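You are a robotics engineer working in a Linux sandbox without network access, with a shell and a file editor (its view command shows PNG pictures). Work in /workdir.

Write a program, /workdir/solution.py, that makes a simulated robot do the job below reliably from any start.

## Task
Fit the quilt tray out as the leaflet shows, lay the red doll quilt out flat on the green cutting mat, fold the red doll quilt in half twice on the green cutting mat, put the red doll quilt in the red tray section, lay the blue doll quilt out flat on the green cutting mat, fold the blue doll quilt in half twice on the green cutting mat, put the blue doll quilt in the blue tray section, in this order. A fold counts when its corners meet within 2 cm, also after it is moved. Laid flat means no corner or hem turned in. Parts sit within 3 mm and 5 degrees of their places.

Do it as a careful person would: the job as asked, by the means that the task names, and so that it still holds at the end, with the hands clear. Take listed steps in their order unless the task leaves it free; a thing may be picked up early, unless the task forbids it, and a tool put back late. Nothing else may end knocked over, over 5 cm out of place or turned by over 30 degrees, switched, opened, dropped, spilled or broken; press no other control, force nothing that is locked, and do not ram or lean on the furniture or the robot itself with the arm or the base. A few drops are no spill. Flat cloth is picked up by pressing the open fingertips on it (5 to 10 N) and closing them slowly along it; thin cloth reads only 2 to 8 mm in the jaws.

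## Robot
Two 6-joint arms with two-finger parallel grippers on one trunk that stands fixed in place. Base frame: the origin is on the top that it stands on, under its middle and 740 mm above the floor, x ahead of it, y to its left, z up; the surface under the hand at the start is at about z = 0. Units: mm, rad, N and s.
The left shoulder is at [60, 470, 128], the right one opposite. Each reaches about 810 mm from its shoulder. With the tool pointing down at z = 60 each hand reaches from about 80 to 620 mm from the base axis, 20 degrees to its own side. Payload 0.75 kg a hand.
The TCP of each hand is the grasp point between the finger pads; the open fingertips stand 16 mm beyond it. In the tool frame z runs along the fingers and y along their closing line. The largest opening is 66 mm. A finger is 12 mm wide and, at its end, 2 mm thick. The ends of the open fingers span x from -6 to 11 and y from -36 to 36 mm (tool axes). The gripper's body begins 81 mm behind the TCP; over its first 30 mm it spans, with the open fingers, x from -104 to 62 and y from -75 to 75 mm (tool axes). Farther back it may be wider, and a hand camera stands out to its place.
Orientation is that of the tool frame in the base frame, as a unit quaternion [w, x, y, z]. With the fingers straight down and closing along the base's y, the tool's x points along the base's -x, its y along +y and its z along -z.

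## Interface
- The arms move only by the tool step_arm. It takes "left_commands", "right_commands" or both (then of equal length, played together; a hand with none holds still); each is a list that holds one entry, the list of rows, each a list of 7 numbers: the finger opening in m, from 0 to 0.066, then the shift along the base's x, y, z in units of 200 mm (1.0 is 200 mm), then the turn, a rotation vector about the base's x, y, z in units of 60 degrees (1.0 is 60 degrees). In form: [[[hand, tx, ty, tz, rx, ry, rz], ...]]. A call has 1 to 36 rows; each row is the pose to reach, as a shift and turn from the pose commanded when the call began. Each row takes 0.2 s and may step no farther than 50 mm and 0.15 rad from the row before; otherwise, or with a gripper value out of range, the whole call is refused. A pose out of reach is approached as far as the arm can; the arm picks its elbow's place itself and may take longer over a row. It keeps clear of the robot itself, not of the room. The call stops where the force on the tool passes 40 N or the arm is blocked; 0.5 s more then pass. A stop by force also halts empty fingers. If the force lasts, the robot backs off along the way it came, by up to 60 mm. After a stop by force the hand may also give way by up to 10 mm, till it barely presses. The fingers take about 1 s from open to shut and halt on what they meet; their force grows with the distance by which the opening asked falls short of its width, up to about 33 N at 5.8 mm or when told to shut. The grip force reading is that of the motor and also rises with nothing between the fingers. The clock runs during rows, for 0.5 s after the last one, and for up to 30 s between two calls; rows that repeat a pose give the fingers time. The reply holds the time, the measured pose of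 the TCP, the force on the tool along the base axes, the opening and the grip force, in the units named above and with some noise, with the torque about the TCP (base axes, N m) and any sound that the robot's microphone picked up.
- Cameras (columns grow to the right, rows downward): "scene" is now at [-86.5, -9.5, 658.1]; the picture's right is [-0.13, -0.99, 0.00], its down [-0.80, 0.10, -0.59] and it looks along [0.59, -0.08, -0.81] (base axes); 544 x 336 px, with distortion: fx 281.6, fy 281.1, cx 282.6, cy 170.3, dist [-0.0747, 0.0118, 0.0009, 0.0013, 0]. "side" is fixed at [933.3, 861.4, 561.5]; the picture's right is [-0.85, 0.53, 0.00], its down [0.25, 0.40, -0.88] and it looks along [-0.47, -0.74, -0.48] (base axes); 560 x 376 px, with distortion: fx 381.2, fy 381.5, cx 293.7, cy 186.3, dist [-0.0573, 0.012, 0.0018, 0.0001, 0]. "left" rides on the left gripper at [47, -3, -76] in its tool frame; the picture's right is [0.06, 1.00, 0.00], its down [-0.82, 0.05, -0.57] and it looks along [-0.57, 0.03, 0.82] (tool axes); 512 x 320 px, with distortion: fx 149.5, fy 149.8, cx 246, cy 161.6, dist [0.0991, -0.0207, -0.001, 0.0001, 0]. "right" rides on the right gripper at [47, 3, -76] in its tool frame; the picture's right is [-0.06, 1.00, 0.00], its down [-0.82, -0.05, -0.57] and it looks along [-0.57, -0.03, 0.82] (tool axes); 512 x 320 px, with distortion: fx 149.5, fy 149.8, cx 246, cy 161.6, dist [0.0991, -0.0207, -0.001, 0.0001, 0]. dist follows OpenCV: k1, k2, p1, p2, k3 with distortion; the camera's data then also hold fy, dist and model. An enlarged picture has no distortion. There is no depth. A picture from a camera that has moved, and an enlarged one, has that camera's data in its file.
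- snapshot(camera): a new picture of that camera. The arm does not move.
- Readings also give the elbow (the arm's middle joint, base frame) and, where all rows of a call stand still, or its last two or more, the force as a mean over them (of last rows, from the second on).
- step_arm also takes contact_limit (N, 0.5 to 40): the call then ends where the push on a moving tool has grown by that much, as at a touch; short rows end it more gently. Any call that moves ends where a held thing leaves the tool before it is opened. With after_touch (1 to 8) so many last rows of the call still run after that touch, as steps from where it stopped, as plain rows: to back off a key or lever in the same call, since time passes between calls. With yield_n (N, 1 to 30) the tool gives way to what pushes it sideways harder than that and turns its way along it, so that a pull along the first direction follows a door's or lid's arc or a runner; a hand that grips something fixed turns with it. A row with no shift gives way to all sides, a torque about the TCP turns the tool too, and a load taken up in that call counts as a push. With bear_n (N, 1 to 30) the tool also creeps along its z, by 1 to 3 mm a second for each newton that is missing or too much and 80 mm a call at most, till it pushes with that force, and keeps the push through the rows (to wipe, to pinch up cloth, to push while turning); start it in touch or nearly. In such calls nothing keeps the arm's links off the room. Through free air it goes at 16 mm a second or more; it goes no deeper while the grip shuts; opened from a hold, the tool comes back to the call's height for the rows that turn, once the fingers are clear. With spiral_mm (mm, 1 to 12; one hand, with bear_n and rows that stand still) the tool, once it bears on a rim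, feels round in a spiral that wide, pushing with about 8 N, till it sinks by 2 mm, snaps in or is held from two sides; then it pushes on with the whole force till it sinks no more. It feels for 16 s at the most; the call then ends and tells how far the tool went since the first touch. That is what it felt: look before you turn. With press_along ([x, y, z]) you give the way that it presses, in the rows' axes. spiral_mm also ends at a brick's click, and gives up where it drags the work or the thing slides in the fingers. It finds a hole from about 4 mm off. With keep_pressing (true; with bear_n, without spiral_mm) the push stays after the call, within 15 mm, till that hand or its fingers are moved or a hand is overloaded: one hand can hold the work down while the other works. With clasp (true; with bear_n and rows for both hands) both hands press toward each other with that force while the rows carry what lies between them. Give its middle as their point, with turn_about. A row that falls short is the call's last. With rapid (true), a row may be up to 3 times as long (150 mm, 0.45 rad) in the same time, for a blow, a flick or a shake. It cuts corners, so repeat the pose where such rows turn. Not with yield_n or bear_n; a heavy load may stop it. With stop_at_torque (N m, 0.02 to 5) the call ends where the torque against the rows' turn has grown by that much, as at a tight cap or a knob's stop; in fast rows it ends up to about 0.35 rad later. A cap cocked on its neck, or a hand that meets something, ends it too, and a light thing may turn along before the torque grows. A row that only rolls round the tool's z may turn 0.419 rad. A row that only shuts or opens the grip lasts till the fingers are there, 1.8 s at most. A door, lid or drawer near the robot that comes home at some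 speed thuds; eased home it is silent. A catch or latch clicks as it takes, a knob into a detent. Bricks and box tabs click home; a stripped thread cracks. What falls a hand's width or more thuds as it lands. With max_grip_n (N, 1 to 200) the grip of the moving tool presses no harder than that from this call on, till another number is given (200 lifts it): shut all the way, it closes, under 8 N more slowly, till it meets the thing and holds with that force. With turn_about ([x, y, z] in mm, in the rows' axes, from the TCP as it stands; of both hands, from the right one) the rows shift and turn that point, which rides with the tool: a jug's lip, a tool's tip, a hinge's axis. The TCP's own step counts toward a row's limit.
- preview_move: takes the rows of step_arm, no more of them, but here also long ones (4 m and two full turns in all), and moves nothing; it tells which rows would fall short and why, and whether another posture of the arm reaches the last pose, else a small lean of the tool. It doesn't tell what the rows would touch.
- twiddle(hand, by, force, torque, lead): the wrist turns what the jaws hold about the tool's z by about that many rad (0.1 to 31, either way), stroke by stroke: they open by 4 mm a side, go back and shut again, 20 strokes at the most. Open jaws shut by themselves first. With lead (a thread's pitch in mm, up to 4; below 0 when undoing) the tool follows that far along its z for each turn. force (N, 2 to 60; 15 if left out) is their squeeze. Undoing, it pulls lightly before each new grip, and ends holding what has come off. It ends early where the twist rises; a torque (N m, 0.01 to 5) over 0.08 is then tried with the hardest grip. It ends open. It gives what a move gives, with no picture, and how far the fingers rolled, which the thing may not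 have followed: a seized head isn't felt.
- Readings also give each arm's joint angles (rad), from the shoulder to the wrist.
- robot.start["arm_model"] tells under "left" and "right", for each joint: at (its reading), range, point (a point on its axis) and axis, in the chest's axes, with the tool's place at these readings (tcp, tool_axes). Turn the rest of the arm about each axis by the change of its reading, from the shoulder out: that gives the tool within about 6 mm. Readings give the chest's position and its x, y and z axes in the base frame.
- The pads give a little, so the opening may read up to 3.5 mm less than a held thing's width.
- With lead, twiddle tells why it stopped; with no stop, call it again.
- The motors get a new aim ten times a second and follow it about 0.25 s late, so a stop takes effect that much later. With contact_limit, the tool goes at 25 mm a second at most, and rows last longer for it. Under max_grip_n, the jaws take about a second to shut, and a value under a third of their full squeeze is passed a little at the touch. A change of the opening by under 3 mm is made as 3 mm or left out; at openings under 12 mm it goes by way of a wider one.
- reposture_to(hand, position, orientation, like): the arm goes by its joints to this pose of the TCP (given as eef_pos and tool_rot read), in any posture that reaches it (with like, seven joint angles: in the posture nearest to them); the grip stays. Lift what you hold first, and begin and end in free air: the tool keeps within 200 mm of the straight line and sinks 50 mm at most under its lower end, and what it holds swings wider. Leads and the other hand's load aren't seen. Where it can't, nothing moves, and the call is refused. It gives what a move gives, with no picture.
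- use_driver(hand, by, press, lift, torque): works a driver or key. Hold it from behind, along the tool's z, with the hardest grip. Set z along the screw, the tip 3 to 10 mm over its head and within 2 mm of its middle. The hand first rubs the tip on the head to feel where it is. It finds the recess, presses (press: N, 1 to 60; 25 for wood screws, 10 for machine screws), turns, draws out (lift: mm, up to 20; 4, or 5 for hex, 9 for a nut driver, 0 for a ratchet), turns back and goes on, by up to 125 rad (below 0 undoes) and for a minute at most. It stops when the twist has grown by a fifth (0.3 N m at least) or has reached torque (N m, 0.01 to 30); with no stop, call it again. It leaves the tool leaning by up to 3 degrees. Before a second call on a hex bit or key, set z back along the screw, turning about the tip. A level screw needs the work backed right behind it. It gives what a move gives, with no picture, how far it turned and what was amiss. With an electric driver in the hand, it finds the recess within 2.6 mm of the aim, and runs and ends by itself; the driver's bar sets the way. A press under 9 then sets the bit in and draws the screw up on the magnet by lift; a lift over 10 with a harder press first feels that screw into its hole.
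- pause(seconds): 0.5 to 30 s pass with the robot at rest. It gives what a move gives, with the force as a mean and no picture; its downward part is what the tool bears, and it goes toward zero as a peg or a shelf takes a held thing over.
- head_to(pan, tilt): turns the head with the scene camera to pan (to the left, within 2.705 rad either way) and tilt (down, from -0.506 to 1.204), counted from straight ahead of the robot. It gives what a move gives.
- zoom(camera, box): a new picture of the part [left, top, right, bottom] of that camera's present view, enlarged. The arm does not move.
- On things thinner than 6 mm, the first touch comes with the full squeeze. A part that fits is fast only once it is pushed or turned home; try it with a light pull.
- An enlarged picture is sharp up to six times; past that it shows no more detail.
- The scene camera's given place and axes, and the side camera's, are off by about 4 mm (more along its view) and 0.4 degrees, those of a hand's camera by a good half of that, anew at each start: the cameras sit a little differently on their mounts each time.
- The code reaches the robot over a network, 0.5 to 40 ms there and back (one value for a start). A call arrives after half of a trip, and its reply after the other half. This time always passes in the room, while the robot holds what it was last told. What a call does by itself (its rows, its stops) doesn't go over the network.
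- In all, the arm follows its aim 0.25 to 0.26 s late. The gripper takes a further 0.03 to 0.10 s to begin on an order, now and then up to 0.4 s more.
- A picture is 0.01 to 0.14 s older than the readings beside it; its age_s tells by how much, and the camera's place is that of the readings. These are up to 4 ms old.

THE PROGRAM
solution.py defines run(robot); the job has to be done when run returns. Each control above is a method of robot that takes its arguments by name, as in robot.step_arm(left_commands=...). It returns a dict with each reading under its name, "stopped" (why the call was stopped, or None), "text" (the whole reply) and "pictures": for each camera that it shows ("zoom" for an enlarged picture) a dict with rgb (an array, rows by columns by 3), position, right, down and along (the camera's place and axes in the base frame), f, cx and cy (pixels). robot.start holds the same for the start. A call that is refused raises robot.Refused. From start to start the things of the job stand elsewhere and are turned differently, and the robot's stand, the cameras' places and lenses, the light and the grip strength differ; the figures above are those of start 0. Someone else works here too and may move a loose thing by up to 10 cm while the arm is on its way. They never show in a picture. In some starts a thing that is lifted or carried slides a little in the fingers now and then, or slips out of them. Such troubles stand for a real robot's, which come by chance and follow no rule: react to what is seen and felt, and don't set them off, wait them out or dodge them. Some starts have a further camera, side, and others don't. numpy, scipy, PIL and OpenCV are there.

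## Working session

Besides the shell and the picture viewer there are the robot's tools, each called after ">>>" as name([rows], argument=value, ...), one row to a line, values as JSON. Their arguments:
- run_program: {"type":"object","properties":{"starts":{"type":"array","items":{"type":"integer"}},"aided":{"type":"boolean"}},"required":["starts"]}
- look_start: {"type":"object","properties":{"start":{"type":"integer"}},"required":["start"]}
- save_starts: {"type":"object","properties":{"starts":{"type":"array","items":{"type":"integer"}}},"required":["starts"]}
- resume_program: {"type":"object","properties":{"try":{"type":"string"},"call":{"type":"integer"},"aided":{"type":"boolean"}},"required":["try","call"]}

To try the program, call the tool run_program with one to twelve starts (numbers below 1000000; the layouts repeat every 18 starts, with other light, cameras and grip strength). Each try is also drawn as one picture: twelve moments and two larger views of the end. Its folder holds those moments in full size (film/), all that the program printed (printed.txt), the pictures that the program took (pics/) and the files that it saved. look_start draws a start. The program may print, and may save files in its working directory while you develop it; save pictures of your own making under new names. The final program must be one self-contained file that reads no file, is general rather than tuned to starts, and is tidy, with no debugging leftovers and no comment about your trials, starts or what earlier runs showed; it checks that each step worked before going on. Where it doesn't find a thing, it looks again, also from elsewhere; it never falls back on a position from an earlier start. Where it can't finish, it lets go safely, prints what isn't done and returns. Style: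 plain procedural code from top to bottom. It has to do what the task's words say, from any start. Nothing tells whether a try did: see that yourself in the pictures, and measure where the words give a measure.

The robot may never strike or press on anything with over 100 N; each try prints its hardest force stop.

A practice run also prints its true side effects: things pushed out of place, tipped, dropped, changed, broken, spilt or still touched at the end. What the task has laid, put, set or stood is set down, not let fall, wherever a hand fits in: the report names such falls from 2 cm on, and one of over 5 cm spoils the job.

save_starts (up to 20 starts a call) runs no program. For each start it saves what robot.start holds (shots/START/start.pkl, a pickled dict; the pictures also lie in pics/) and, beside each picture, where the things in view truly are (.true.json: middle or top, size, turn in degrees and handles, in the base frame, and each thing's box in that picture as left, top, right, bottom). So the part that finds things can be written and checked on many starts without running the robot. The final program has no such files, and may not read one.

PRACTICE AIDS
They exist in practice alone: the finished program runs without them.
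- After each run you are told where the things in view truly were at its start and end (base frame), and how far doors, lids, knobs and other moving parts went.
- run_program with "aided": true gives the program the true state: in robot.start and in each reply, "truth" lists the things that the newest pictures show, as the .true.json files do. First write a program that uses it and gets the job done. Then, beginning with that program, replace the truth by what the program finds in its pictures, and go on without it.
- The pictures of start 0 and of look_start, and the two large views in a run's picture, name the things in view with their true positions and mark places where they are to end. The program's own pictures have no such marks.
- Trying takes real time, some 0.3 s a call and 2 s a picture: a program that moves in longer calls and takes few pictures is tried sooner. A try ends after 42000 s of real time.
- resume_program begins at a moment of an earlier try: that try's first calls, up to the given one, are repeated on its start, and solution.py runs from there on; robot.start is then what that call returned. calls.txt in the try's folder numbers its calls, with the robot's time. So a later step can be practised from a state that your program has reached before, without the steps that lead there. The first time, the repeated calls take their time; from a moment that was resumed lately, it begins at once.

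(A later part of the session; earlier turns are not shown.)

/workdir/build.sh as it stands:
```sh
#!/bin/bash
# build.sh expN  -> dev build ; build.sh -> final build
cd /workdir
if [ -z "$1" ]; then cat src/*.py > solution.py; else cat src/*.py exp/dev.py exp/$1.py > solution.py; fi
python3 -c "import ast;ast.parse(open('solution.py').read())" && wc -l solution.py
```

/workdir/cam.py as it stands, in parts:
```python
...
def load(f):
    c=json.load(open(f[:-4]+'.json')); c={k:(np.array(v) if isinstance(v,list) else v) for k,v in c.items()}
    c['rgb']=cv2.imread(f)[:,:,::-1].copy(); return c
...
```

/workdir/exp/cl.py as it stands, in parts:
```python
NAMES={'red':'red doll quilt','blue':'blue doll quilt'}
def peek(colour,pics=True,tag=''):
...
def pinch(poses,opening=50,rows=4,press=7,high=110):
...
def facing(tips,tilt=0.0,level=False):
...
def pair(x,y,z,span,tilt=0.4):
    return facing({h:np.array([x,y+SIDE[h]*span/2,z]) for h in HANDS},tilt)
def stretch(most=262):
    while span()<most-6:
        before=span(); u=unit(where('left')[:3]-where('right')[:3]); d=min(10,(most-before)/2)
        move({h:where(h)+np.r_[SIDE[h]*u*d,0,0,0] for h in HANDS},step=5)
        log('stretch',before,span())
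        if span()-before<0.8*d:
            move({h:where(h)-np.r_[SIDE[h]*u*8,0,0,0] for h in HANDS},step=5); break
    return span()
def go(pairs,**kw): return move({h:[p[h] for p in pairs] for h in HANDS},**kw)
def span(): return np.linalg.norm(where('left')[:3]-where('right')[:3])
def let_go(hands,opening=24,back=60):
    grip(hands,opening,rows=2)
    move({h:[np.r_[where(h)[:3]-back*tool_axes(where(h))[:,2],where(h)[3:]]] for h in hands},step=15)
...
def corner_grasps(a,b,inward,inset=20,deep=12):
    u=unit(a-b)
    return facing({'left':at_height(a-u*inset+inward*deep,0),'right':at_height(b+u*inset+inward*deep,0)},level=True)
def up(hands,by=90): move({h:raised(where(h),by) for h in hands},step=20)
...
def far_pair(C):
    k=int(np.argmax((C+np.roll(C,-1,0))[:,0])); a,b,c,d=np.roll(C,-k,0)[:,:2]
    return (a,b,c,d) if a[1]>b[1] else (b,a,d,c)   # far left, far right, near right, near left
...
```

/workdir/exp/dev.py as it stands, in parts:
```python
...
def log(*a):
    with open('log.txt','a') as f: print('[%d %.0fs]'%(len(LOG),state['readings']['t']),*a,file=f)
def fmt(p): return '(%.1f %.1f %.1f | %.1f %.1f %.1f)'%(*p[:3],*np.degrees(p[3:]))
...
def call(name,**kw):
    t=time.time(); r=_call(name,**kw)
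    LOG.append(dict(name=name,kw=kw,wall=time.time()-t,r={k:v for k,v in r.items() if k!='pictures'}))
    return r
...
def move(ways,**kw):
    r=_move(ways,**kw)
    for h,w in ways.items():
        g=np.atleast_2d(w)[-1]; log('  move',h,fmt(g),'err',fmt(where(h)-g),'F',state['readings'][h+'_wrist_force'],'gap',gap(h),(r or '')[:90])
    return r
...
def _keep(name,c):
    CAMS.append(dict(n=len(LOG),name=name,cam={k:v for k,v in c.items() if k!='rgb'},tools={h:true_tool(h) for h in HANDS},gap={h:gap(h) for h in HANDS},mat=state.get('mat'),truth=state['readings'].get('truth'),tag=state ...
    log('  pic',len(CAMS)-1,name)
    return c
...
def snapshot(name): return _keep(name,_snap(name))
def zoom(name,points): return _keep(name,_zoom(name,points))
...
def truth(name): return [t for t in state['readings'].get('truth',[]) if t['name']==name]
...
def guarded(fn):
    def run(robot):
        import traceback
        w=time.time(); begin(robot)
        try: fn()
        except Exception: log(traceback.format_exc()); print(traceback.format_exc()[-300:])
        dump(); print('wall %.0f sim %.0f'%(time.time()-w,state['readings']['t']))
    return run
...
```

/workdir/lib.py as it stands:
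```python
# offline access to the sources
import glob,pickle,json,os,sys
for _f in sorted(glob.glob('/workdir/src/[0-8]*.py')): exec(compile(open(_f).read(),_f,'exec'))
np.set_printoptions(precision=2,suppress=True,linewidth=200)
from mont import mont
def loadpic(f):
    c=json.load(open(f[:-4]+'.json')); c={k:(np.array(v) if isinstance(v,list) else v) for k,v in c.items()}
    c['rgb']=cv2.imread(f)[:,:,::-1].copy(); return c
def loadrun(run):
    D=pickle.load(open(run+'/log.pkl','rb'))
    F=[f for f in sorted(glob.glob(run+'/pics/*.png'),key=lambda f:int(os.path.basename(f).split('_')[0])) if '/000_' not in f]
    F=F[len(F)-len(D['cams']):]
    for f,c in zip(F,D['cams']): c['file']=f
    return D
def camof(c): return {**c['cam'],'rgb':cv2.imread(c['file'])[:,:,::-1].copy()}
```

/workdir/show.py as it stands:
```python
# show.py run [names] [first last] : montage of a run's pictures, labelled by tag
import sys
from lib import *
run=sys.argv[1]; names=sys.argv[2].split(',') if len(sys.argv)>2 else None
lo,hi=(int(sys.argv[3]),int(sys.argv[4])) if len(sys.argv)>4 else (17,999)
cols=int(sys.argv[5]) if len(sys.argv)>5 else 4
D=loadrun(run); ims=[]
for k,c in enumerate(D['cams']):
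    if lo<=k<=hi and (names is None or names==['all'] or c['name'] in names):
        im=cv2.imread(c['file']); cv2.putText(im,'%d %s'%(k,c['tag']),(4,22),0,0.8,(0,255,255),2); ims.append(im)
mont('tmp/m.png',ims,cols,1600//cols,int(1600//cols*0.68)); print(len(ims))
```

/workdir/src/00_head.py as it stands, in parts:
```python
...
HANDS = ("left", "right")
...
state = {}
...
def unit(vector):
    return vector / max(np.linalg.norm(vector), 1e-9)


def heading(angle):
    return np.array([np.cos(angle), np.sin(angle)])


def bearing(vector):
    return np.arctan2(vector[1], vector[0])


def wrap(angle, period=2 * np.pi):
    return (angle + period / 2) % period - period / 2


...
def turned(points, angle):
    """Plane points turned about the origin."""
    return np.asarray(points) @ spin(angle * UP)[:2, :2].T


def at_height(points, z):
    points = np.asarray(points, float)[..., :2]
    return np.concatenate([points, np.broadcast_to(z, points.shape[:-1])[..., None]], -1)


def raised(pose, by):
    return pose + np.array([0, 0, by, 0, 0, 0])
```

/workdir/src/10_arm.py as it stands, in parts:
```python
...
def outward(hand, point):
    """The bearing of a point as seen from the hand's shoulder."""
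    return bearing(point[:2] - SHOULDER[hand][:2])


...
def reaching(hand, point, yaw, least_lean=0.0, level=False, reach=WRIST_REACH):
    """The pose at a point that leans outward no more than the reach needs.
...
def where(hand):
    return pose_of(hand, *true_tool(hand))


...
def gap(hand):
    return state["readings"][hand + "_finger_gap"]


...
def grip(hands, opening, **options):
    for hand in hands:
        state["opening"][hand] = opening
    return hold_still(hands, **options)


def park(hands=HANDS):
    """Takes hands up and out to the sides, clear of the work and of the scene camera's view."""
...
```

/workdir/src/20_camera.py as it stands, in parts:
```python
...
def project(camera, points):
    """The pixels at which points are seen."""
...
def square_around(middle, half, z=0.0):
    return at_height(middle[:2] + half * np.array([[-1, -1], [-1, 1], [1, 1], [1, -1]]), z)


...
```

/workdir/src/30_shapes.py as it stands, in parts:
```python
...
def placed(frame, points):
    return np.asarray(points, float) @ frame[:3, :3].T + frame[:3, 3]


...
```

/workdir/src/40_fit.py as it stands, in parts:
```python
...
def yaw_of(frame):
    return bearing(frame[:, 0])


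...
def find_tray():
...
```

View /workdir/tmp/m.png

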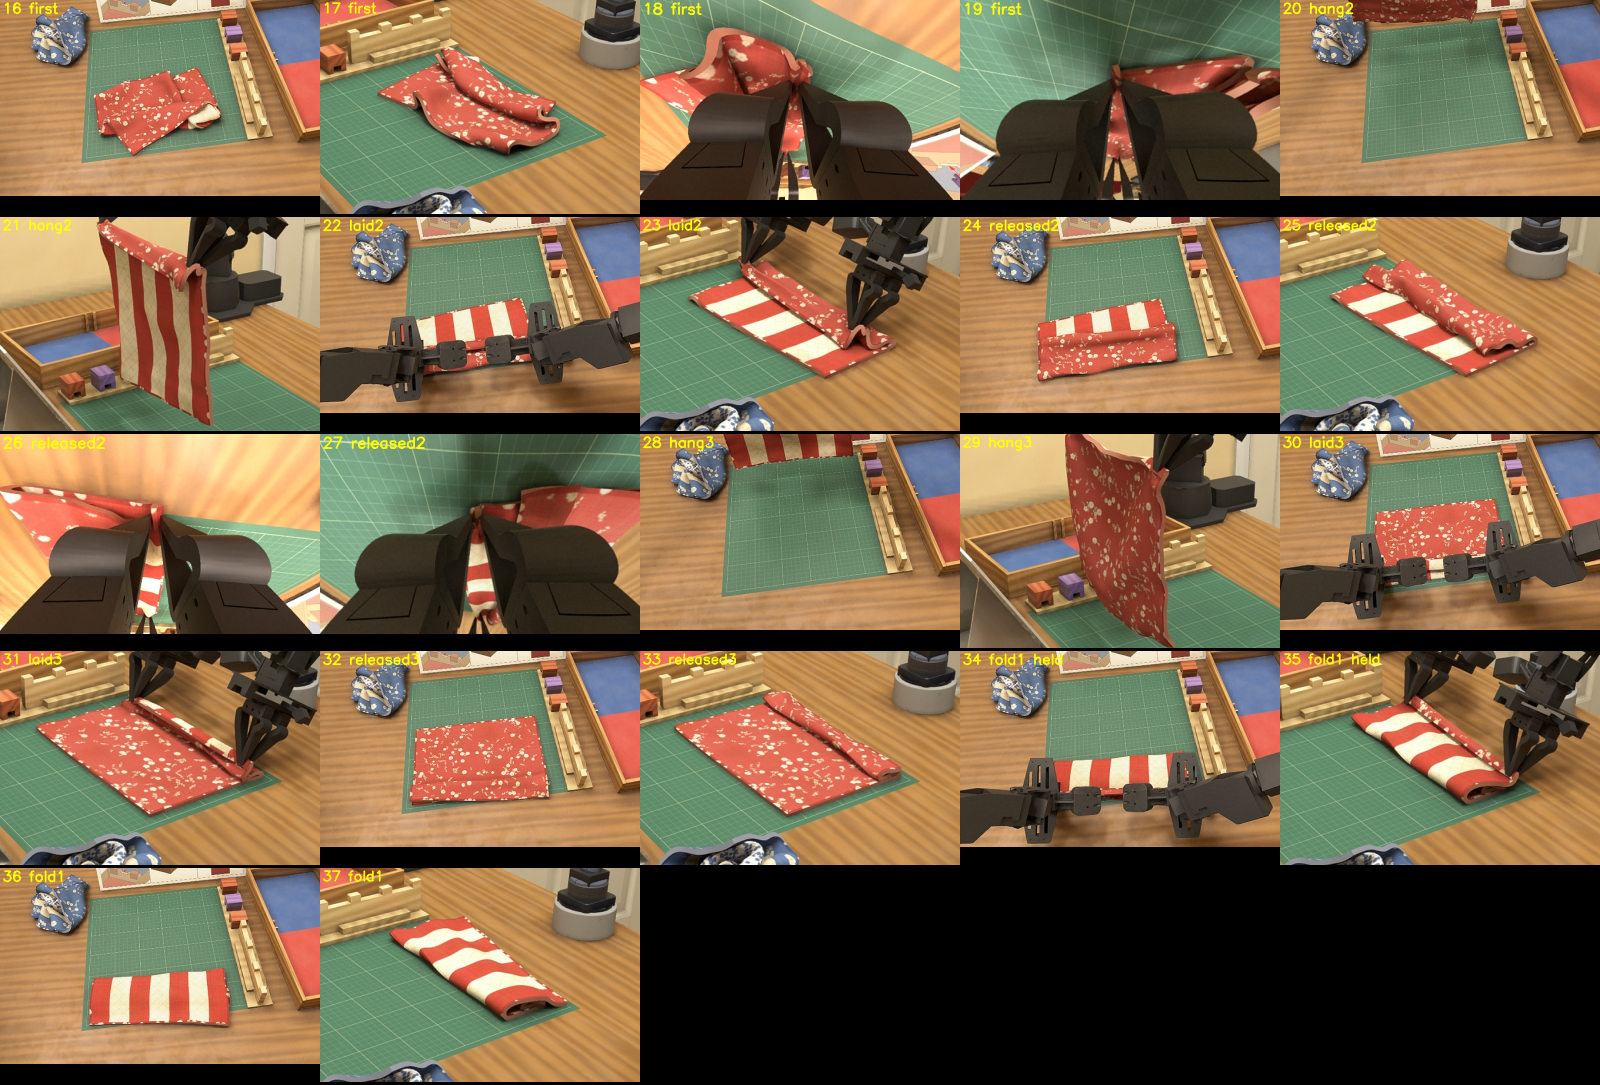

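```bash
cd /workdir && cat > mkresume.py <<'E'
# mkresume.py run -> exp/resume_state.py (calibration of that run, for resume_program)
import sys,pickle,base64,zlib
st=pickle.load(open(sys.argv[1]+'/log.pkl','rb'))['state']
keep={k:st[k] for k in st if k in ('offsets','doubt','mat','scene error','mat colour','tray','divider','fitted','off','backdrop')}
open('exp/resume_state.py','w').write('''
def restore():
    import base64,zlib
    state.update(pickle.loads(zlib.decompress(base64.b64decode(%r))))
    for h in HANDS: state['opening'][h]=gap(h) if gap(h)>10 else 0.0
    for n in ('scene',*HANDS): snapshot(n)
_begin=begin
def begin(robot):
    class R: start={**robot.start,'pictures':{h:None for h in HANDS}}
    _begin(R); state['robot']=robot
def side(points):
    if 'side' not in state['mounts']: state['mounts']['side']=(call('snapshot',camera='side')['pictures']['side'],None,None); _keep('side',state['mounts']['side'][0])
    v=state['mounts']['side'][0]; px=project(v,points); lo=np.clip(px.min(0),0,[500,330]); hi=np.clip(px.max(0),lo+40,[560,376])
    return _keep('side',call('zoom',camera='side',box=[int(x) for x in (*lo,*hi)])['pictures']['zoom'])
'''%base64.b64encode(zlib.compress(pickle.dumps(keep))))
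E
python3 mkresume.py runs/013_start0; sed -n 94,101p runs/013_start0/calls.txt | cut -c1-150
cat > exp/e8_.py <<'E'
def bite_pose(h,corner,ex,ey,style,bite,opening):
    # ex: inward along -x hem direction, ey: inward along the held hem
    if style=='x': n,p=ex,corner+ey*16
    elif style=='y': n,p=ey,corner+ex*16
    else: n,p=unit(ex+ey),corner
    p=p+n*(bite-opening/2); yaw=outward(h,p)+wrap(bearing(n)+np.pi/2-outward(h,p),np.pi)
    return reaching(h,at_height(p,0),yaw,level=True)
def main():
    restore(); C=peek('red',tag='start')
    for style,bite,opening,rows in (('x',20,32,2),('d',30,40,2),('y',20,32,2),('x',13,26,1),('d',22,32,1),('d',40,50,1)):
        a,b,c,d=far_pair(C); ex=unit(c+d-a-b); u=unit(a-b); tag='%s%d'%(style,bite)
        G={'left':bite_pose('left',a,ex,-u,style,bite,opening),'right':bite_pose('right',b,ex,u,style,bite,opening)}
        log('TRIAL',tag,a,b,fmt(G['left']),fmt(G['right']))
        pinch(G,opening,rows,high=60); state['tag']=tag
        up(HANDS,60); zoom('left',square_around(where('left'),40,where('left')[2]))
        C2=peek('red',False,tag); side(square_around(where('left'),50,where('left')[2]))
        if C2 is not None:
            for h in HANDS:
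                k=np.argmin(np.linalg.norm(C2-where(h)[:3],axis=1)); log('REL',h,C2[k]-where(h)[:3],gap(h))
        move({h:raised(G[h],10) for h in HANDS},step=15); log('DOWN',fmt(where('left')),fmt(where('right')))
        let_go(HANDS,opening); C=peek('red',False,tag+' rel')
run=guarded(main)
E
cat exp/resume_state.py exp/cl.py exp/e8_.py > exp/e8.py; ./build.sh e8
```

```text
94 168.0 s step_arm
95 169.6 s step_arm
96 175.1 s step_arm
97 175.1 s zoom
98 175.1 s zoom
99 179.1 s step_arm
100 180.4 s step_arm
101 182.1 s step_arm
1200 solution.py
```

>>> resume_program(try="runs/013_start0", call=96, aided=true)

```text
start 0: the program ran to its end; ended at 279 s after 90 calls; force stops 0; side effects: none; picture: runs/014_start0/film.png
truly, at the start (base frame, mm): oak quilt tray middle [379.0, -368.0, 25.0], turned -87.0 degrees; tray divider middle [290.0, -195.0, 36.0], turned 0.0 degrees; cedar block middle [420.0, -195.0, 24.0], turned 0.0 degrees; lavender block middle [480.0, -195.0, 24.0], turned 0.0 degrees; cedar block middle [540.0, -195.0, 24.0], turned 0.0 degrees; red doll quilt middle [298.0, 268.0, 20.0], its own corners [[296.0, 264.0, 3.0], [377.0, 326.0, 10.0], [418.0, 199.0, 22.0], [221.0, 178.0, 3.0]], 35% lying open; green cutting mat top [380.0, 0.0, 0.0], turned -90.0 degrees; red tray section top [275.0, -373.0, 6.0], turned -87.0 degrees; blue doll quilt middle [548.0, 261.0, 22.0], its own corners [[460.0, 265.0, 3.0], [576.0, 327.0, 3.0], [668.0, 245.0, 9.0], [546.0, 264.0, 74.0]], 28% lying open; blue tray section top [483.0, -362.0, 6.0], turned -87.0 degrees; fittings holder middle [375.0, -195.0, 10.0], turned -90.0 degrees
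truly, at the end (base frame, mm): oak quilt tray middle [379.0, -368.0, 25.0], turned -87.0 degrees; tray divider middle [290.0, -195.0, 36.0], turned 0.0 degrees; cedar block middle [420.0, -195.0, 24.0], turned 0.0 degrees; lavender block middle [480.0, -195.0, 24.0], turned 0.0 degrees; cedar block middle [540.0, -195.0, 24.0], turned 0.0 degrees; red doll quilt middle [395.0, 43.0, 3.0], its own corners [[530.0, -101.0, 9.0], [515.0, 185.0, 22.0], [258.0, 190.0, 7.0], [262.0, -107.0, 6.0]], 100% lying open; green cutting mat top [380.0, 0.0, 0.0], turned -90.0 degrees; red tray section top [275.0, -373.0, 6.0], turned -87.0 degrees; blue doll quilt middle [548.0, 256.0, 20.0], its own corners [[459.0, 265.0, 3.0], [576.0, 327.0, 3.0], [669.0, 245.0, 8.0], [560.0, 242.0, 56.0]], 31% lying open; blue tray section top [483.0, -362.0, 6.0], turned -87.0 degrees; fittings holder middle [375.0, -195.0, 10.0], turned -90.0 degrees; quilt tray leaflet middle [690.0, -50.0, 133.0], turned -90.0 degrees
wall 709 sim 279
```

```bash
cd /workdir && cat runs/014_start0/log.txt | grep 'PEEK\|closed\|TRIAL\|stopped\|REL\|DOWN' | cut -c1-150 ; python3 show.py runs/014_start0 left,side 4 60 4
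```

```text
[6 175s] PEEK start [[397, -131, 5], [398, 167, 3], [208, 171, 17], [179, -122, 10]] sides [298.  190.6 294.5 218.2] open 0.77 top 21.0 {}
[6 175s] TRIAL x20 [398.3 166.6] [ 397.3 -131.4] (394.2 150.8 0.0 | -91.8 -0.0 -0.0) (393.3 -115.2 0.0 | 88.2 0.0 0.0)
[10 184s]   closed left (390.5 147.2 2.6 | -92.3 0.2 -0.2) gap 2.4 [3.1, -4.3, 10.5] None
[12 187s]   closed right (389.8 -113.2 0.2 | 88.2 0.2 0.2) gap 3.7 [-0.4, 1.8, 9.7] None
[15 189s] PEEK x20 [[390, -122, 56], [395, 159, 65], [235, 172, 16], [167, -117, 5]] sides [281.2 167.8 297.1 228.8] open 0.75 top 68.0 {}
[16 189s] REL left [1.4 9.2 6. ] 2.4
[16 189s] REL right [-3.8 -7.7  0.6] 3.6
[17 190s] DOWN (391.6 150.6 13.5 | -91.8 0.3 -0.3) (392.5 -116.9 13.3 | 88.0 0.2 0.5)
[20 193s] PEEK x20 rel [[430, -121, 3], [418, 167, 8], [235, 172, 16], [167, -117, 5]] sides [288.3 183.2 297.1 263. ] open 0.82 top 23.0 {}
[20 193s] TRIAL d30 [418.3 166.6] [ 430.3 -121.4] (411.3 159.5 0.0 | -44.4 0.0 -0.0) (423.1 -114.4 0.0 | 45.6 0.0 0.0)
[24 200s]   closed left (403.9 153.7 2.5 | -44.7 -0.4 -0.3) gap 3.6 [-3.8, -0.2, 9.0] None
[26 208s]   closed right (414.9 -107.8 0.5 | 46.4 -0.0 0.7) gap 3.2 [0.8, 5.4, 10.6] None
[29 209s] PEEK d30 [[423, -106, 56], [412, 156, 64], [239, 178, 3], [178, -114, 4]] sides [262.4 184.8 298.3 250.6] open 0.83 top 75.0 {}
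[30 209s] REL left [ 4.  -1.3  6.4] 3.6
[30 209s] REL right [2.2 5.3 2.1] 2.9
[31 210s] DOWN (408.0 158.1 13.3 | -44.7 0.0 -0.1) (419.8 -113.5 14.6 | 46.0 0.4 0.3)
[34 213s] PEEK d30 rel [[454, -115, 6], [447, 170, 3], [239, 178, 3], [179, -114, 5]] sides [285.1 208.2 298.1 275. ] open 0.91 top 29.0 {}
[34 213s] TRIAL y20 [447.3 169.6] [ 454.3 -115.4] (431.4 165.9 0.0 | 1.4 0.0 0.0) (438.2 -111.1 0.0 | 1.4 0.0 0.0)
[38 224s]   closed left (429.9 163.5 2.4 | 1.2 0.3 -0.3) gap 4.9 [0.3, -2.1, 9.3] None
[40 228s]   closed right (434.9 -106.7 0.2 | 1.7 0.2 0.5) gap 2.6 [1.1, 3.3, 10.2] None
[43 229s] PEEK y20 [[452, -108, 66], [449, 171, 65], [201, 179, 4], [193, -117, 6]] sides [279.  255.5 296.1 266. ] open 0.92 top 69.0 {}
[44 229s] REL left [19.5  6.6  9.2] 3.6
[44 229s] REL right [16.   0.6 16. ] 2.6
[45 231s] DOWN (429.0 165.7 13.4 | 1.0 0.4 -0.2) (435.6 -110.2 14.7 | 1.7 0.2 0.1)
[48 234s] PEEK y20 rel [[465, -118, 9], [472, 173, 3], [201, 179, 7], [193, -117, 6]] sides [291.1 271.1 296.1 272. ] open 1.0 top 11.0 {}
[48 234s] TRIAL x13 [472.3 172.6] [ 465.3 -118.4] (471.9 156.6 0.0 | -90.7 -0.0 -0.0) (465.7 -102.4 0.0 | 89.3 0.0 0.0)
[52 242s]   closed left (469.5 155.4 2.6 | -91.2 0.1 -0.1) gap 2.0 [-0.3, 0.1, 8.4] None
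[54 245s]   closed right (462.2 -99.5 0.0 | 89.4 0.3 0.2) gap 2.6 [1.2, 1.9, 8.5] None
[57 246s] PEEK x13 [[459, -115, 64], [471, 170, 54], [212, 179, 7], [208, -119, 6]] sides [285.4 263.4 298.  257.6] open 0.97 top 67.0 {}
[58 246s] REL left [ 1.1 14.4  1.1] 1.5
[58 246s] REL right [ -4.3 -14.5  12.6] 2.4
[59 247s] DOWN (470.7 158.8 14.5 | -90.6 0.1 -0.1) (464.4 -105.2 15.5 | 89.3 0.4 0.2)
[62 250s] PEEK x13 rel [[482, -124, 7], [487, 172, 13], [213, 179, 7], [208, -120, 6]] sides [296.1 274.2 299.  274. ] open 1.0 top 13.0 {}
[62 250s] TRIAL d22 [487.3 171.6] [ 482.3 -124.4] (483.0 167.5 0.0 | -46.1 0.0 -0.0) (478.1 -120.0 0.0 | 43.9 0.0 0.0)
[66 257s]   closed left (479.4 161.3 2.5 | -46.7 0.3 -0.7) gap 2.4 [-8.1, 5.3, 7.4] None
[68 260s]   closed right (473.9 -113.7 0.5 | 45.1 0.4 0.5) gap 0.0 [-4.5, -1.8, 8.6] None
[71 261s] PEEK d22 [[495, -108, 9], [485, 166, 64], [230, 188, 7], [223, -110, 5]] sides [279.6 262.2 298.1 272. ] open 0.99 top 64.0 {}
[72 261s] REL left [ 1.3 -0.5 10.3] 2.4
[72 261s] REL right [ 14.6  11.4 -43.4] 0.0
[73 262s] DOWN (481.6 169.3 14.8 | -46.1 0.6 -0.1) (475.5 -120.8 15.5 | 44.0 0.3 0.0)
[76 265s] PEEK d22 rel [[495, -108, 9], [500, 184, 12], [231, 189, 7], [223, -109, 5]] sides [292.1 269.1 298.1 272. ] open 1.0 top 12.0 {}
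[76 265s] TRIAL d40 [500.3 183.6] [ 495.3 -108.4] (489.5 173.2 0.0 | -45.7 0.0 -0.0) (484.8 -97.6 0.0 | 44.3 0.0 0.0)
[80 270s]   closed left (487.4 173.9 2.5 | -45.6 -0.2 0.1) gap 4.2 [-3.0, 0.1, 9.7] None
[82 273s]   closed right (476.9 -88.8 0.3 | 44.9 -0.1 0.5) gap 1.5 [-6.1, -1.8, 7.7] None
[85 275s] PEEK d40 [[498, -85, 79], [490, 172, 68], [256, 192, 7], [259, -106, 6]] sides [257.4 242.6 298.  250.8] open 0.94 top 79.0 {}
[86 275s] REL left [ 1.8 -2.3 14.6] 4.2
[86 275s] REL right [15.4 10.9 28.8] 1.5
[87 276s] DOWN (487.2 172.6 14.5 | -45.6 0.2 -0.4) (482.8 -98.2 10.9 | 44.4 -0.3 0.2)
[90 279s] PEEK d40 rel [[528, -100, 9], [513, 186, 22], [256, 191, 7], [260, -106, 6]] sides [286.7 257.5 297.  268.1] open 1.0 top 22.0 {}
14
```

View /workdir/tmp/m.png

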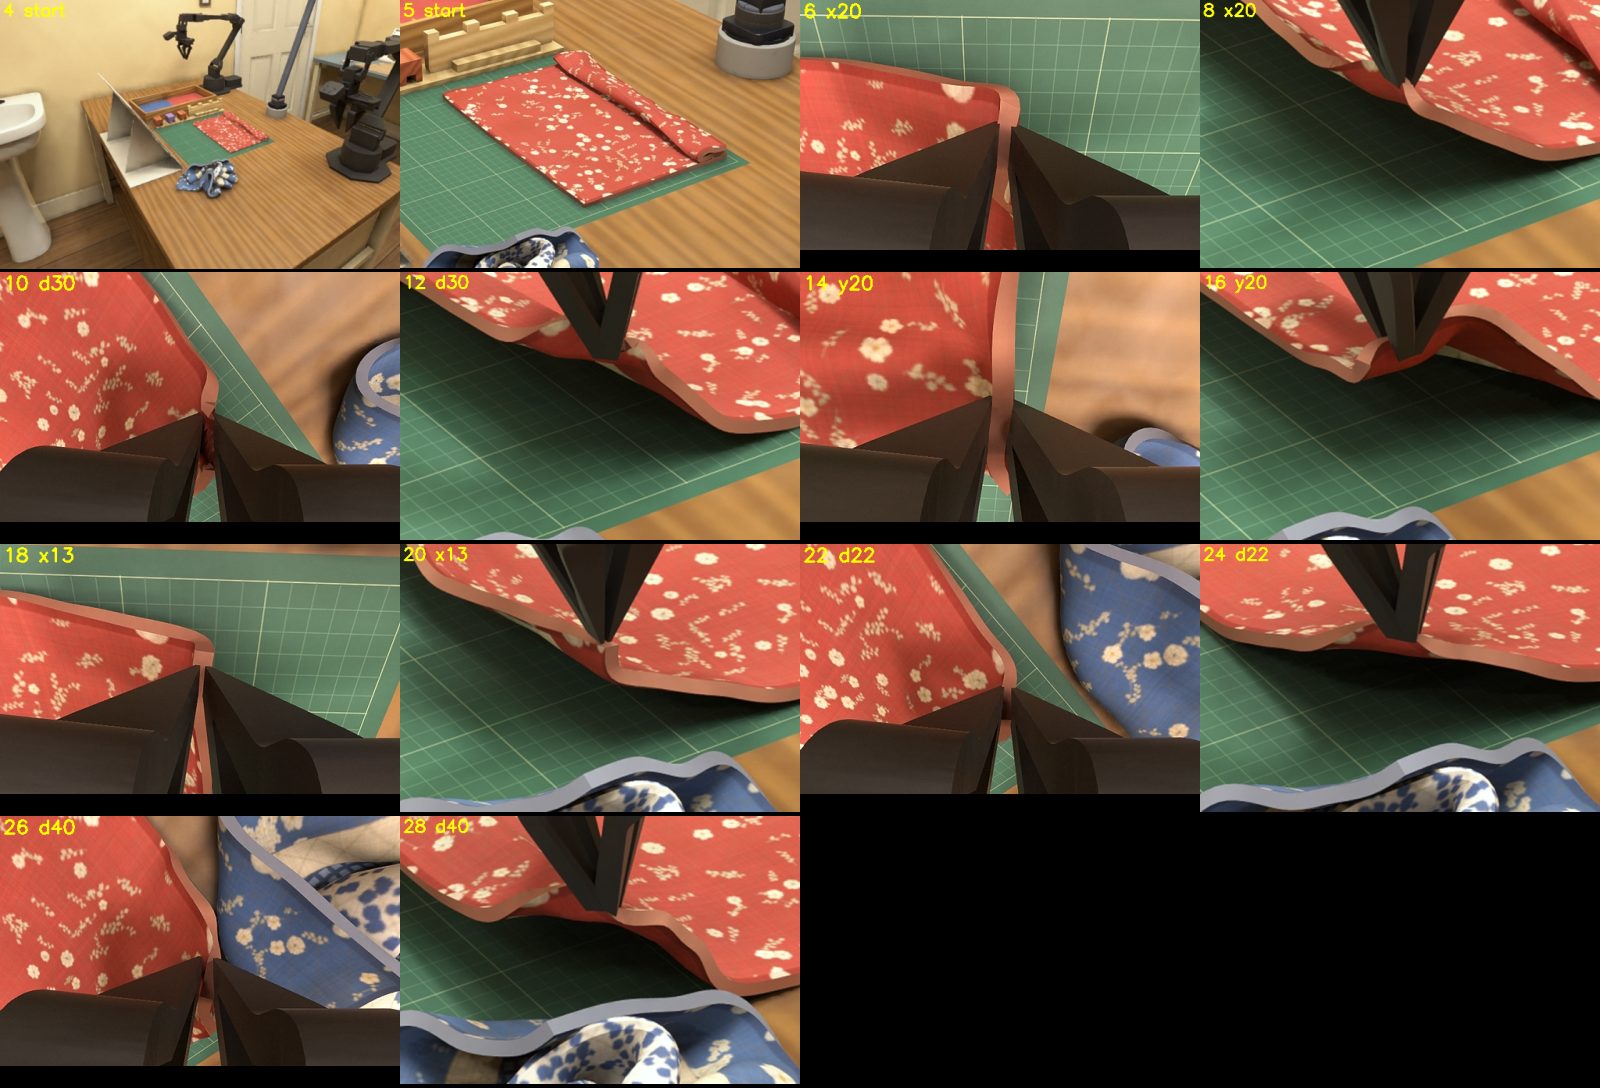

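```bash
cd /workdir
cat > exp/cl2.py <<'E'
BITE=16; OPEN=30
def hem_grasps(a,b,inward,inset=18):
    return corner_grasps(a,b,inward,inset,BITE-OPEN/2)
def lay2(y,sp,ell,x1,drag=50,tilt=0.4,step=25):
    x0=x1+ell+drag
    go([pair(x0,y,ell+25,sp,tilt)],rest=2); go([pair(x0,y,ell+18,sp,tilt)])
    pts=[(40,ell-8),(110,ell-30),(0.78*ell,0.72*ell),(1.05*ell,0.4*ell),(ell+drag-12,30),(ell+drag,12)]
    go([pair(x0-dx,y,z,sp,tilt) for dx,z in pts],step=step,rest=1)
def cycle2(C,my,tag,depth=None):
    a,b,c,d=far_pair(C); w=np.linalg.norm(a-b); depth=275 if w>285 else 300
    pinch(hem_grasps(a,b,unit(c+d-a-b)),OPEN,2)
    up(HANDS); sp=span()
    go([pair(500,my+28,320,sp)]); sp=stretch(575-depth-42); peek('red',tag='hang'+tag)
    lay2(my+28,sp,depth-BITE-2,245); peek('red',tag='laid'+tag)
    let_go(HANDS); park(); return peek('red',tag='released'+tag)
def fold1(C,tag='',short=20,tilt=0.45,height=0.42):
    a,b,c,d=far_pair(C); inward=unit(c+d-a-b)
    G=hem_grasps(a,b,inward); pinch(G,OPEN,2)
    u=unit(d-c); T={'left':d-u*20-inward*short,'right':c+u*20-inward*short}
    way=[]
    for t in np.linspace(0.25,np.pi,12):
        f=(1-np.cos(t))/2
        way.append(facing({h:at_height(G[h][:2]*(1-f)+T[h]*f,18+np.sin(t)*height*np.linalg.norm(G[h][:2]-T[h])) for h in HANDS},tilt*f))
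    go(way,step=20,rest=1); peek('red',tag='fold1 held'+tag)
    let_go(HANDS); park(); return peek('red',tag='fold1'+tag)
def fold2(C,tag='',short=20,height=0.42,bite=20,opening=36):
    o=np.argsort(-C[:,1]); L=C[o[:2],:2].mean(0); R=C[o[2:],:2].mean(0); u=unit(R-L); n=turned(u,np.pi/2)
    h='left'; p=L+n*60+u*(bite-opening/2); t_=R+n*60-u*short; yaw=bearing(n)
    G=reaching(h,at_height(p,0),yaw,level=True); pinch({h:G},opening,2); snapshot(h)
    way=[]
    for t in np.linspace(0.25,np.pi,12):
        f=(1-np.cos(t))/2
        way.append(reaching(h,at_height(p*(1-f)+t_*f,18+14*f+np.sin(t)*height*np.linalg.norm(p-t_)),yaw,reach=590))
    move({h:way[:5]},step=20); peek('red',tag='fold2 mid'+tag)
    move({h:way[5:]},step=20,rest=1); peek('red',tag='fold2 held'+tag)
    grip([h],30,rows=2); peek('red',tag='fold2 open'+tag)
    now=where(h); move({h:[reaching(h,now[:3]+[*(u*20),15],yaw,reach=590),reaching(h,now[:3]+[*(u*20),70],yaw,reach=590)]},step=12)
    park(); return peek('red',tag='fold2'+tag),u,n
def stow(C,u,n,bite=24,opening=42,along=55):
    find_tray(); T=state['tray']; mid=placed(T,[-104,0,0])[:2]; log('section',mid)
    h='right'; K=C[:,:2].mean(0); p=K+n*along-u*(bite-opening/2)
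    G=reaching(h,at_height(p,0),bearing(n),level=True); pinch({h:G},opening,2); snapshot(h); peek('red',tag='stow pinched')
    up([h],70); peek('red',tag='stow lifted')
    yaw=yaw_of(T); v=heading(yaw+np.pi/2); c=mid-heading(yaw)*(69-along)
    move({h:[raised(G,215),np.r_[c+v*30,215,yaw,v*0.3]]},step=25,rest=2)
    def pk(tag):
        state['tag']=tag; zoom('scene',square_around(mid,150)); side(square_around(mid,150,40)); q=truth(NAMES['red'])
        if q: log('PEEK',tag,q[0]['own_corners'],q[0]['centre'],q[0]['top_z'])
    pk('stow over')
    move({h:[np.r_[c+v*s,z,yaw,v*l] for s,z,l in ((30,150,0.3),(10,125,0.4),(-25,90,0.45),(-50,55,0.45),(-55,36,0.45))]},step=15,rest=1); pk('stow down')
    grip([h],28,rows=2); pk('stow open')
    move({h:raised(where(h),80)},step=15); park(); pk('stowed')
E
cat > exp/e9_.py <<'E'
def main():
    restore(); my=state['mat'][1]; C=peek('red',tag='start')
    C=cycle2(C,my,'')
    C=fold1(C)
    C,u,n=fold2(C)
    stow(C,u,n)
run=guarded(main)
E
cat exp/resume_state.py exp/cl.py exp/cl2.py exp/e9_.py > exp/e9.py; ./build.sh e9
```

```text
1237 solution.py
```

>>> resume_program(try="runs/013_start0", call=96, aided=true)

```text
start 0: the program ran to its end; ended at 296 s after 84 calls; force stops 0; side effects: none; picture: runs/015_start0/film.png
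truly, at the start (base frame, mm): oak quilt tray middle [379.0, -368.0, 25.0], turned -87.0 degrees; tray divider middle [290.0, -195.0, 36.0], turned 0.0 degrees; cedar block middle [420.0, -195.0, 24.0], turned 0.0 degrees; lavender block middle [480.0, -195.0, 24.0], turned 0.0 degrees; cedar block middle [540.0, -195.0, 24.0], turned 0.0 degrees; red doll quilt middle [298.0, 268.0, 20.0], its own corners [[296.0, 264.0, 3.0], [377.0, 326.0, 10.0], [418.0, 199.0, 22.0], [221.0, 178.0, 3.0]], 35% lying open; green cutting mat top [380.0, 0.0, 0.0], turned -90.0 degrees; red tray section top [275.0, -373.0, 6.0], turned -87.0 degrees; blue doll quilt middle [548.0, 261.0, 22.0], its own corners [[460.0, 265.0, 3.0], [576.0, 327.0, 3.0], [668.0, 245.0, 9.0], [546.0, 264.0, 74.0]], 28% lying open; blue tray section top [483.0, -362.0, 6.0], turned -87.0 degrees; fittings holder middle [375.0, -195.0, 10.0], turned -90.0 degrees
truly, at the end (base frame, mm): oak quilt tray middle [379.0, -368.0, 25.0], turned -87.0 degrees; tray divider middle [290.0, -201.0, 36.0], turned 0.0 degrees; cedar block middle [420.0, -195.0, 24.0], turned 0.0 degrees; lavender block middle [480.0, -195.0, 24.0], turned 0.0 degrees; cedar block middle [540.0, -195.0, 24.0], turned 0.0 degrees; red doll quilt middle [244.0, -280.0, 44.0], its own corners [[242.0, -132.0, 3.0], [163.0, -293.0, 55.0], [213.0, -441.0, 9.0], [186.0, -238.0, 22.0]], 34% lying open; green cutting mat top [380.0, 0.0, 0.0], turned -90.0 degrees; red tray section top [275.0, -373.0, 6.0], turned -87.0 degrees; blue doll quilt middle [548.0, 261.0, 22.0], its own corners [[460.0, 265.0, 3.0], [576.0, 327.0, 3.0], [668.0, 245.0, 9.0], [546.0, 264.0, 74.0]], 28% lying open; blue tray section top [483.0, -362.0, 6.0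], turned -87.0 degrees; fittings holder middle [375.0, -195.0, 10.0], turned -90.0 degrees
wall 951 sim 296
```

```bash
cd /workdir && cat runs/015_start0/log.txt | grep 'PEEK\|closed\|stretch\|stopped\| 1[28].0 |\| 32.0 |' | cut -c1-170 ; python3 show.py runs/015_start0 left,right,side 6 80 4
```

```text
[6 175s] PEEK start [[397, -131, 5], [398, 167, 3], [208, 171, 17], [179, -122, 10]] sides [298.  190.6 294.5 218.2] open 0.77 top 21.0 {}
[10 188s]   closed left (396.9 147.3 3.0 | -90.0 0.3 -0.5) gap 7.5 [0.5, -0.5, 10.3] None
[12 196s]   closed right (394.9 -110.5 0.3 | 89.7 0.6 0.2) gap 4.1 [-0.1, 1.5, 9.8] None
[16 200s] PEEK hang [[495, -115, 318], [504, 171, 319], [557, 169, 50], [526, -126, 51]] sides [286.1 274.2 296.6 269. ] open 0.2 top 323.0 {}
[19 206s]   move left (245.0 156.3 12.0 | -90.0 22.9 0.0) err (-3.7 4.8 4.1 | -0.3 0.9 0.4) F [-0.4, -1.0, 1.8] gap 2.4 
[19 206s]   move right (245.0 -99.1 12.0 | 90.0 22.9 0.0) err (-3.5 -5.8 2.6 | 0.1 0.2 -0.8) F [0.4, 2.5, 2.2] gap 2.2 
[21 206s] PEEK laid [[233, -117, 22], [241, 179, 17], [508, 165, 3], [492, -132, 3]] sides [296.2 267.7 297.4 260.1] open 0.98 top 22.0 {}
[26 214s] PEEK released [[217, -117, 3], [232, 179, 4], [508, 165, 3], [492, -132, 3]] sides [296.4 276.4 297.4 275.4] open 1.0 top 7.0 {}
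[30 227s]   closed left (507.3 145.5 2.7 | -93.3 0.4 -0.2) gap 7.8 [0.2, -0.8, 9.6] None
[32 230s]   closed right (490.5 -111.0 0.1 | 86.9 0.4 0.1) gap 2.6 [-4.9, -2.7, 9.9] None
[33 234s]   move left (251.2 157.6 18.0 | -92.9 25.8 -1.3) err (0.8 4.5 2.2 | -0.4 0.2 0.3) F [-0.5, -2.3, 3.6] gap 2.6 
[33 234s]   move right (238.3 -98.4 18.0 | 87.1 25.8 -1.3) err (3.8 -5.0 0.6 | 0.1 0.2 -0.2) F [0.8, 1.2, 3.6] gap 2.4 
[35 234s] PEEK fold1 held [[228, -118, 3], [248, 179, 3], [253, 182, 21], [234, -112, 25]] sides [297.7  18.9 294.6  23.6] open 0.48 top 27.0 {}
[40 243s] PEEK fold1 [[227, -118, 3], [246, 178, 3], [239, 180, 10], [215, -114, 7]] sides [296.6  10.1 295.   13.3] open 0.51 top 18.0 {}
[44 250s]   closed left (302.9 169.2 5.5 | -4.0 0.5 -0.6) gap 2.6 [1.8, -3.1, 9.8] None
[48 252s] PEEK fold2 mid [[226, -104, 3], [249, 191, 5], [236, 93, 137], [215, -100, 7]] sides [295.9 164.9 233.6  12.4] open 0.43 top 141.0 {}
[49 255s]   move left (282.6 -100.8 32.0 | -4.2 3.3 -8.5) err (2.4 1.4 -3.8 | 0.2 0.3 0.2) F [-6.0, 14.7, 0.7] gap 2.6 
[51 255s] PEEK fold2 held [[226, -104, 3], [188, 39, 3], [241, -128, 26], [214, -100, 7]] sides [148.  176.7  43.3  13.3] open 0.33 top 44.0 {}
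[54 261s] PEEK fold2 open [[226, -104, 3], [188, 39, 3], [243, -132, 17], [214, -100, 7]] sides [148.  180.2  44.3  13.3] open 0.34 top 47.0 {}
[58 268s] PEEK fold2 [[226, -104, 3], [188, 39, 3], [243, -132, 10], [214, -100, 7]] sides [148.  179.8  43.3  13.3] open 0.34 top 42.0 {}
[65 281s]   closed right (274.2 -74.2 6.2 | -4.1 0.4 0.8) gap 4.9 [0.4, 1.9, 10.5] None
[68 281s] PEEK stow pinched [[229, -99, 3], [188, 20, 3], [238, -110, 12], [219, -97, 14]] sides [125.9 139.6  23.1  15. ] open 0.33 top 40.0 {}
[71 282s] PEEK stow lifted [[226, -105, 3], [186, 4, 3], [220, -80, 45], [215, -102, 8]] sides [116.1  99.9  43.3  12.4] open 0.31 top 89.0 {}
[74 287s] PEEK stow over [[230.0, -122.0, 3.0], [173.0, -294.0, 76.0], [206.0, -363.0, 198.0], [189.0, -243.0, 34.0]] [244.0, -251.0, 105.0] 238.0
[77 290s] PEEK stow down [[241.0, -131.0, 3.0], [162.0, -289.0, 54.0], [212.0, -440.0, 10.0], [186.0, -237.0, 22.0]] [245.0, -282.0, 47.0] 82.0
[80 292s] PEEK stow open [[242.0, -132.0, 3.0], [163.0, -293.0, 55.0], [213.0, -441.0, 9.0], [186.0, -238.0, 22.0]] [244.0, -280.0, 44.0] 82.0
[84 296s] PEEK stowed [[242.0, -132.0, 3.0], [163.0, -293.0, 55.0], [213.0, -441.0, 9.0], [186.0, -238.0, 22.0]] [244.0, -280.0, 44.0] 82.0
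17
```

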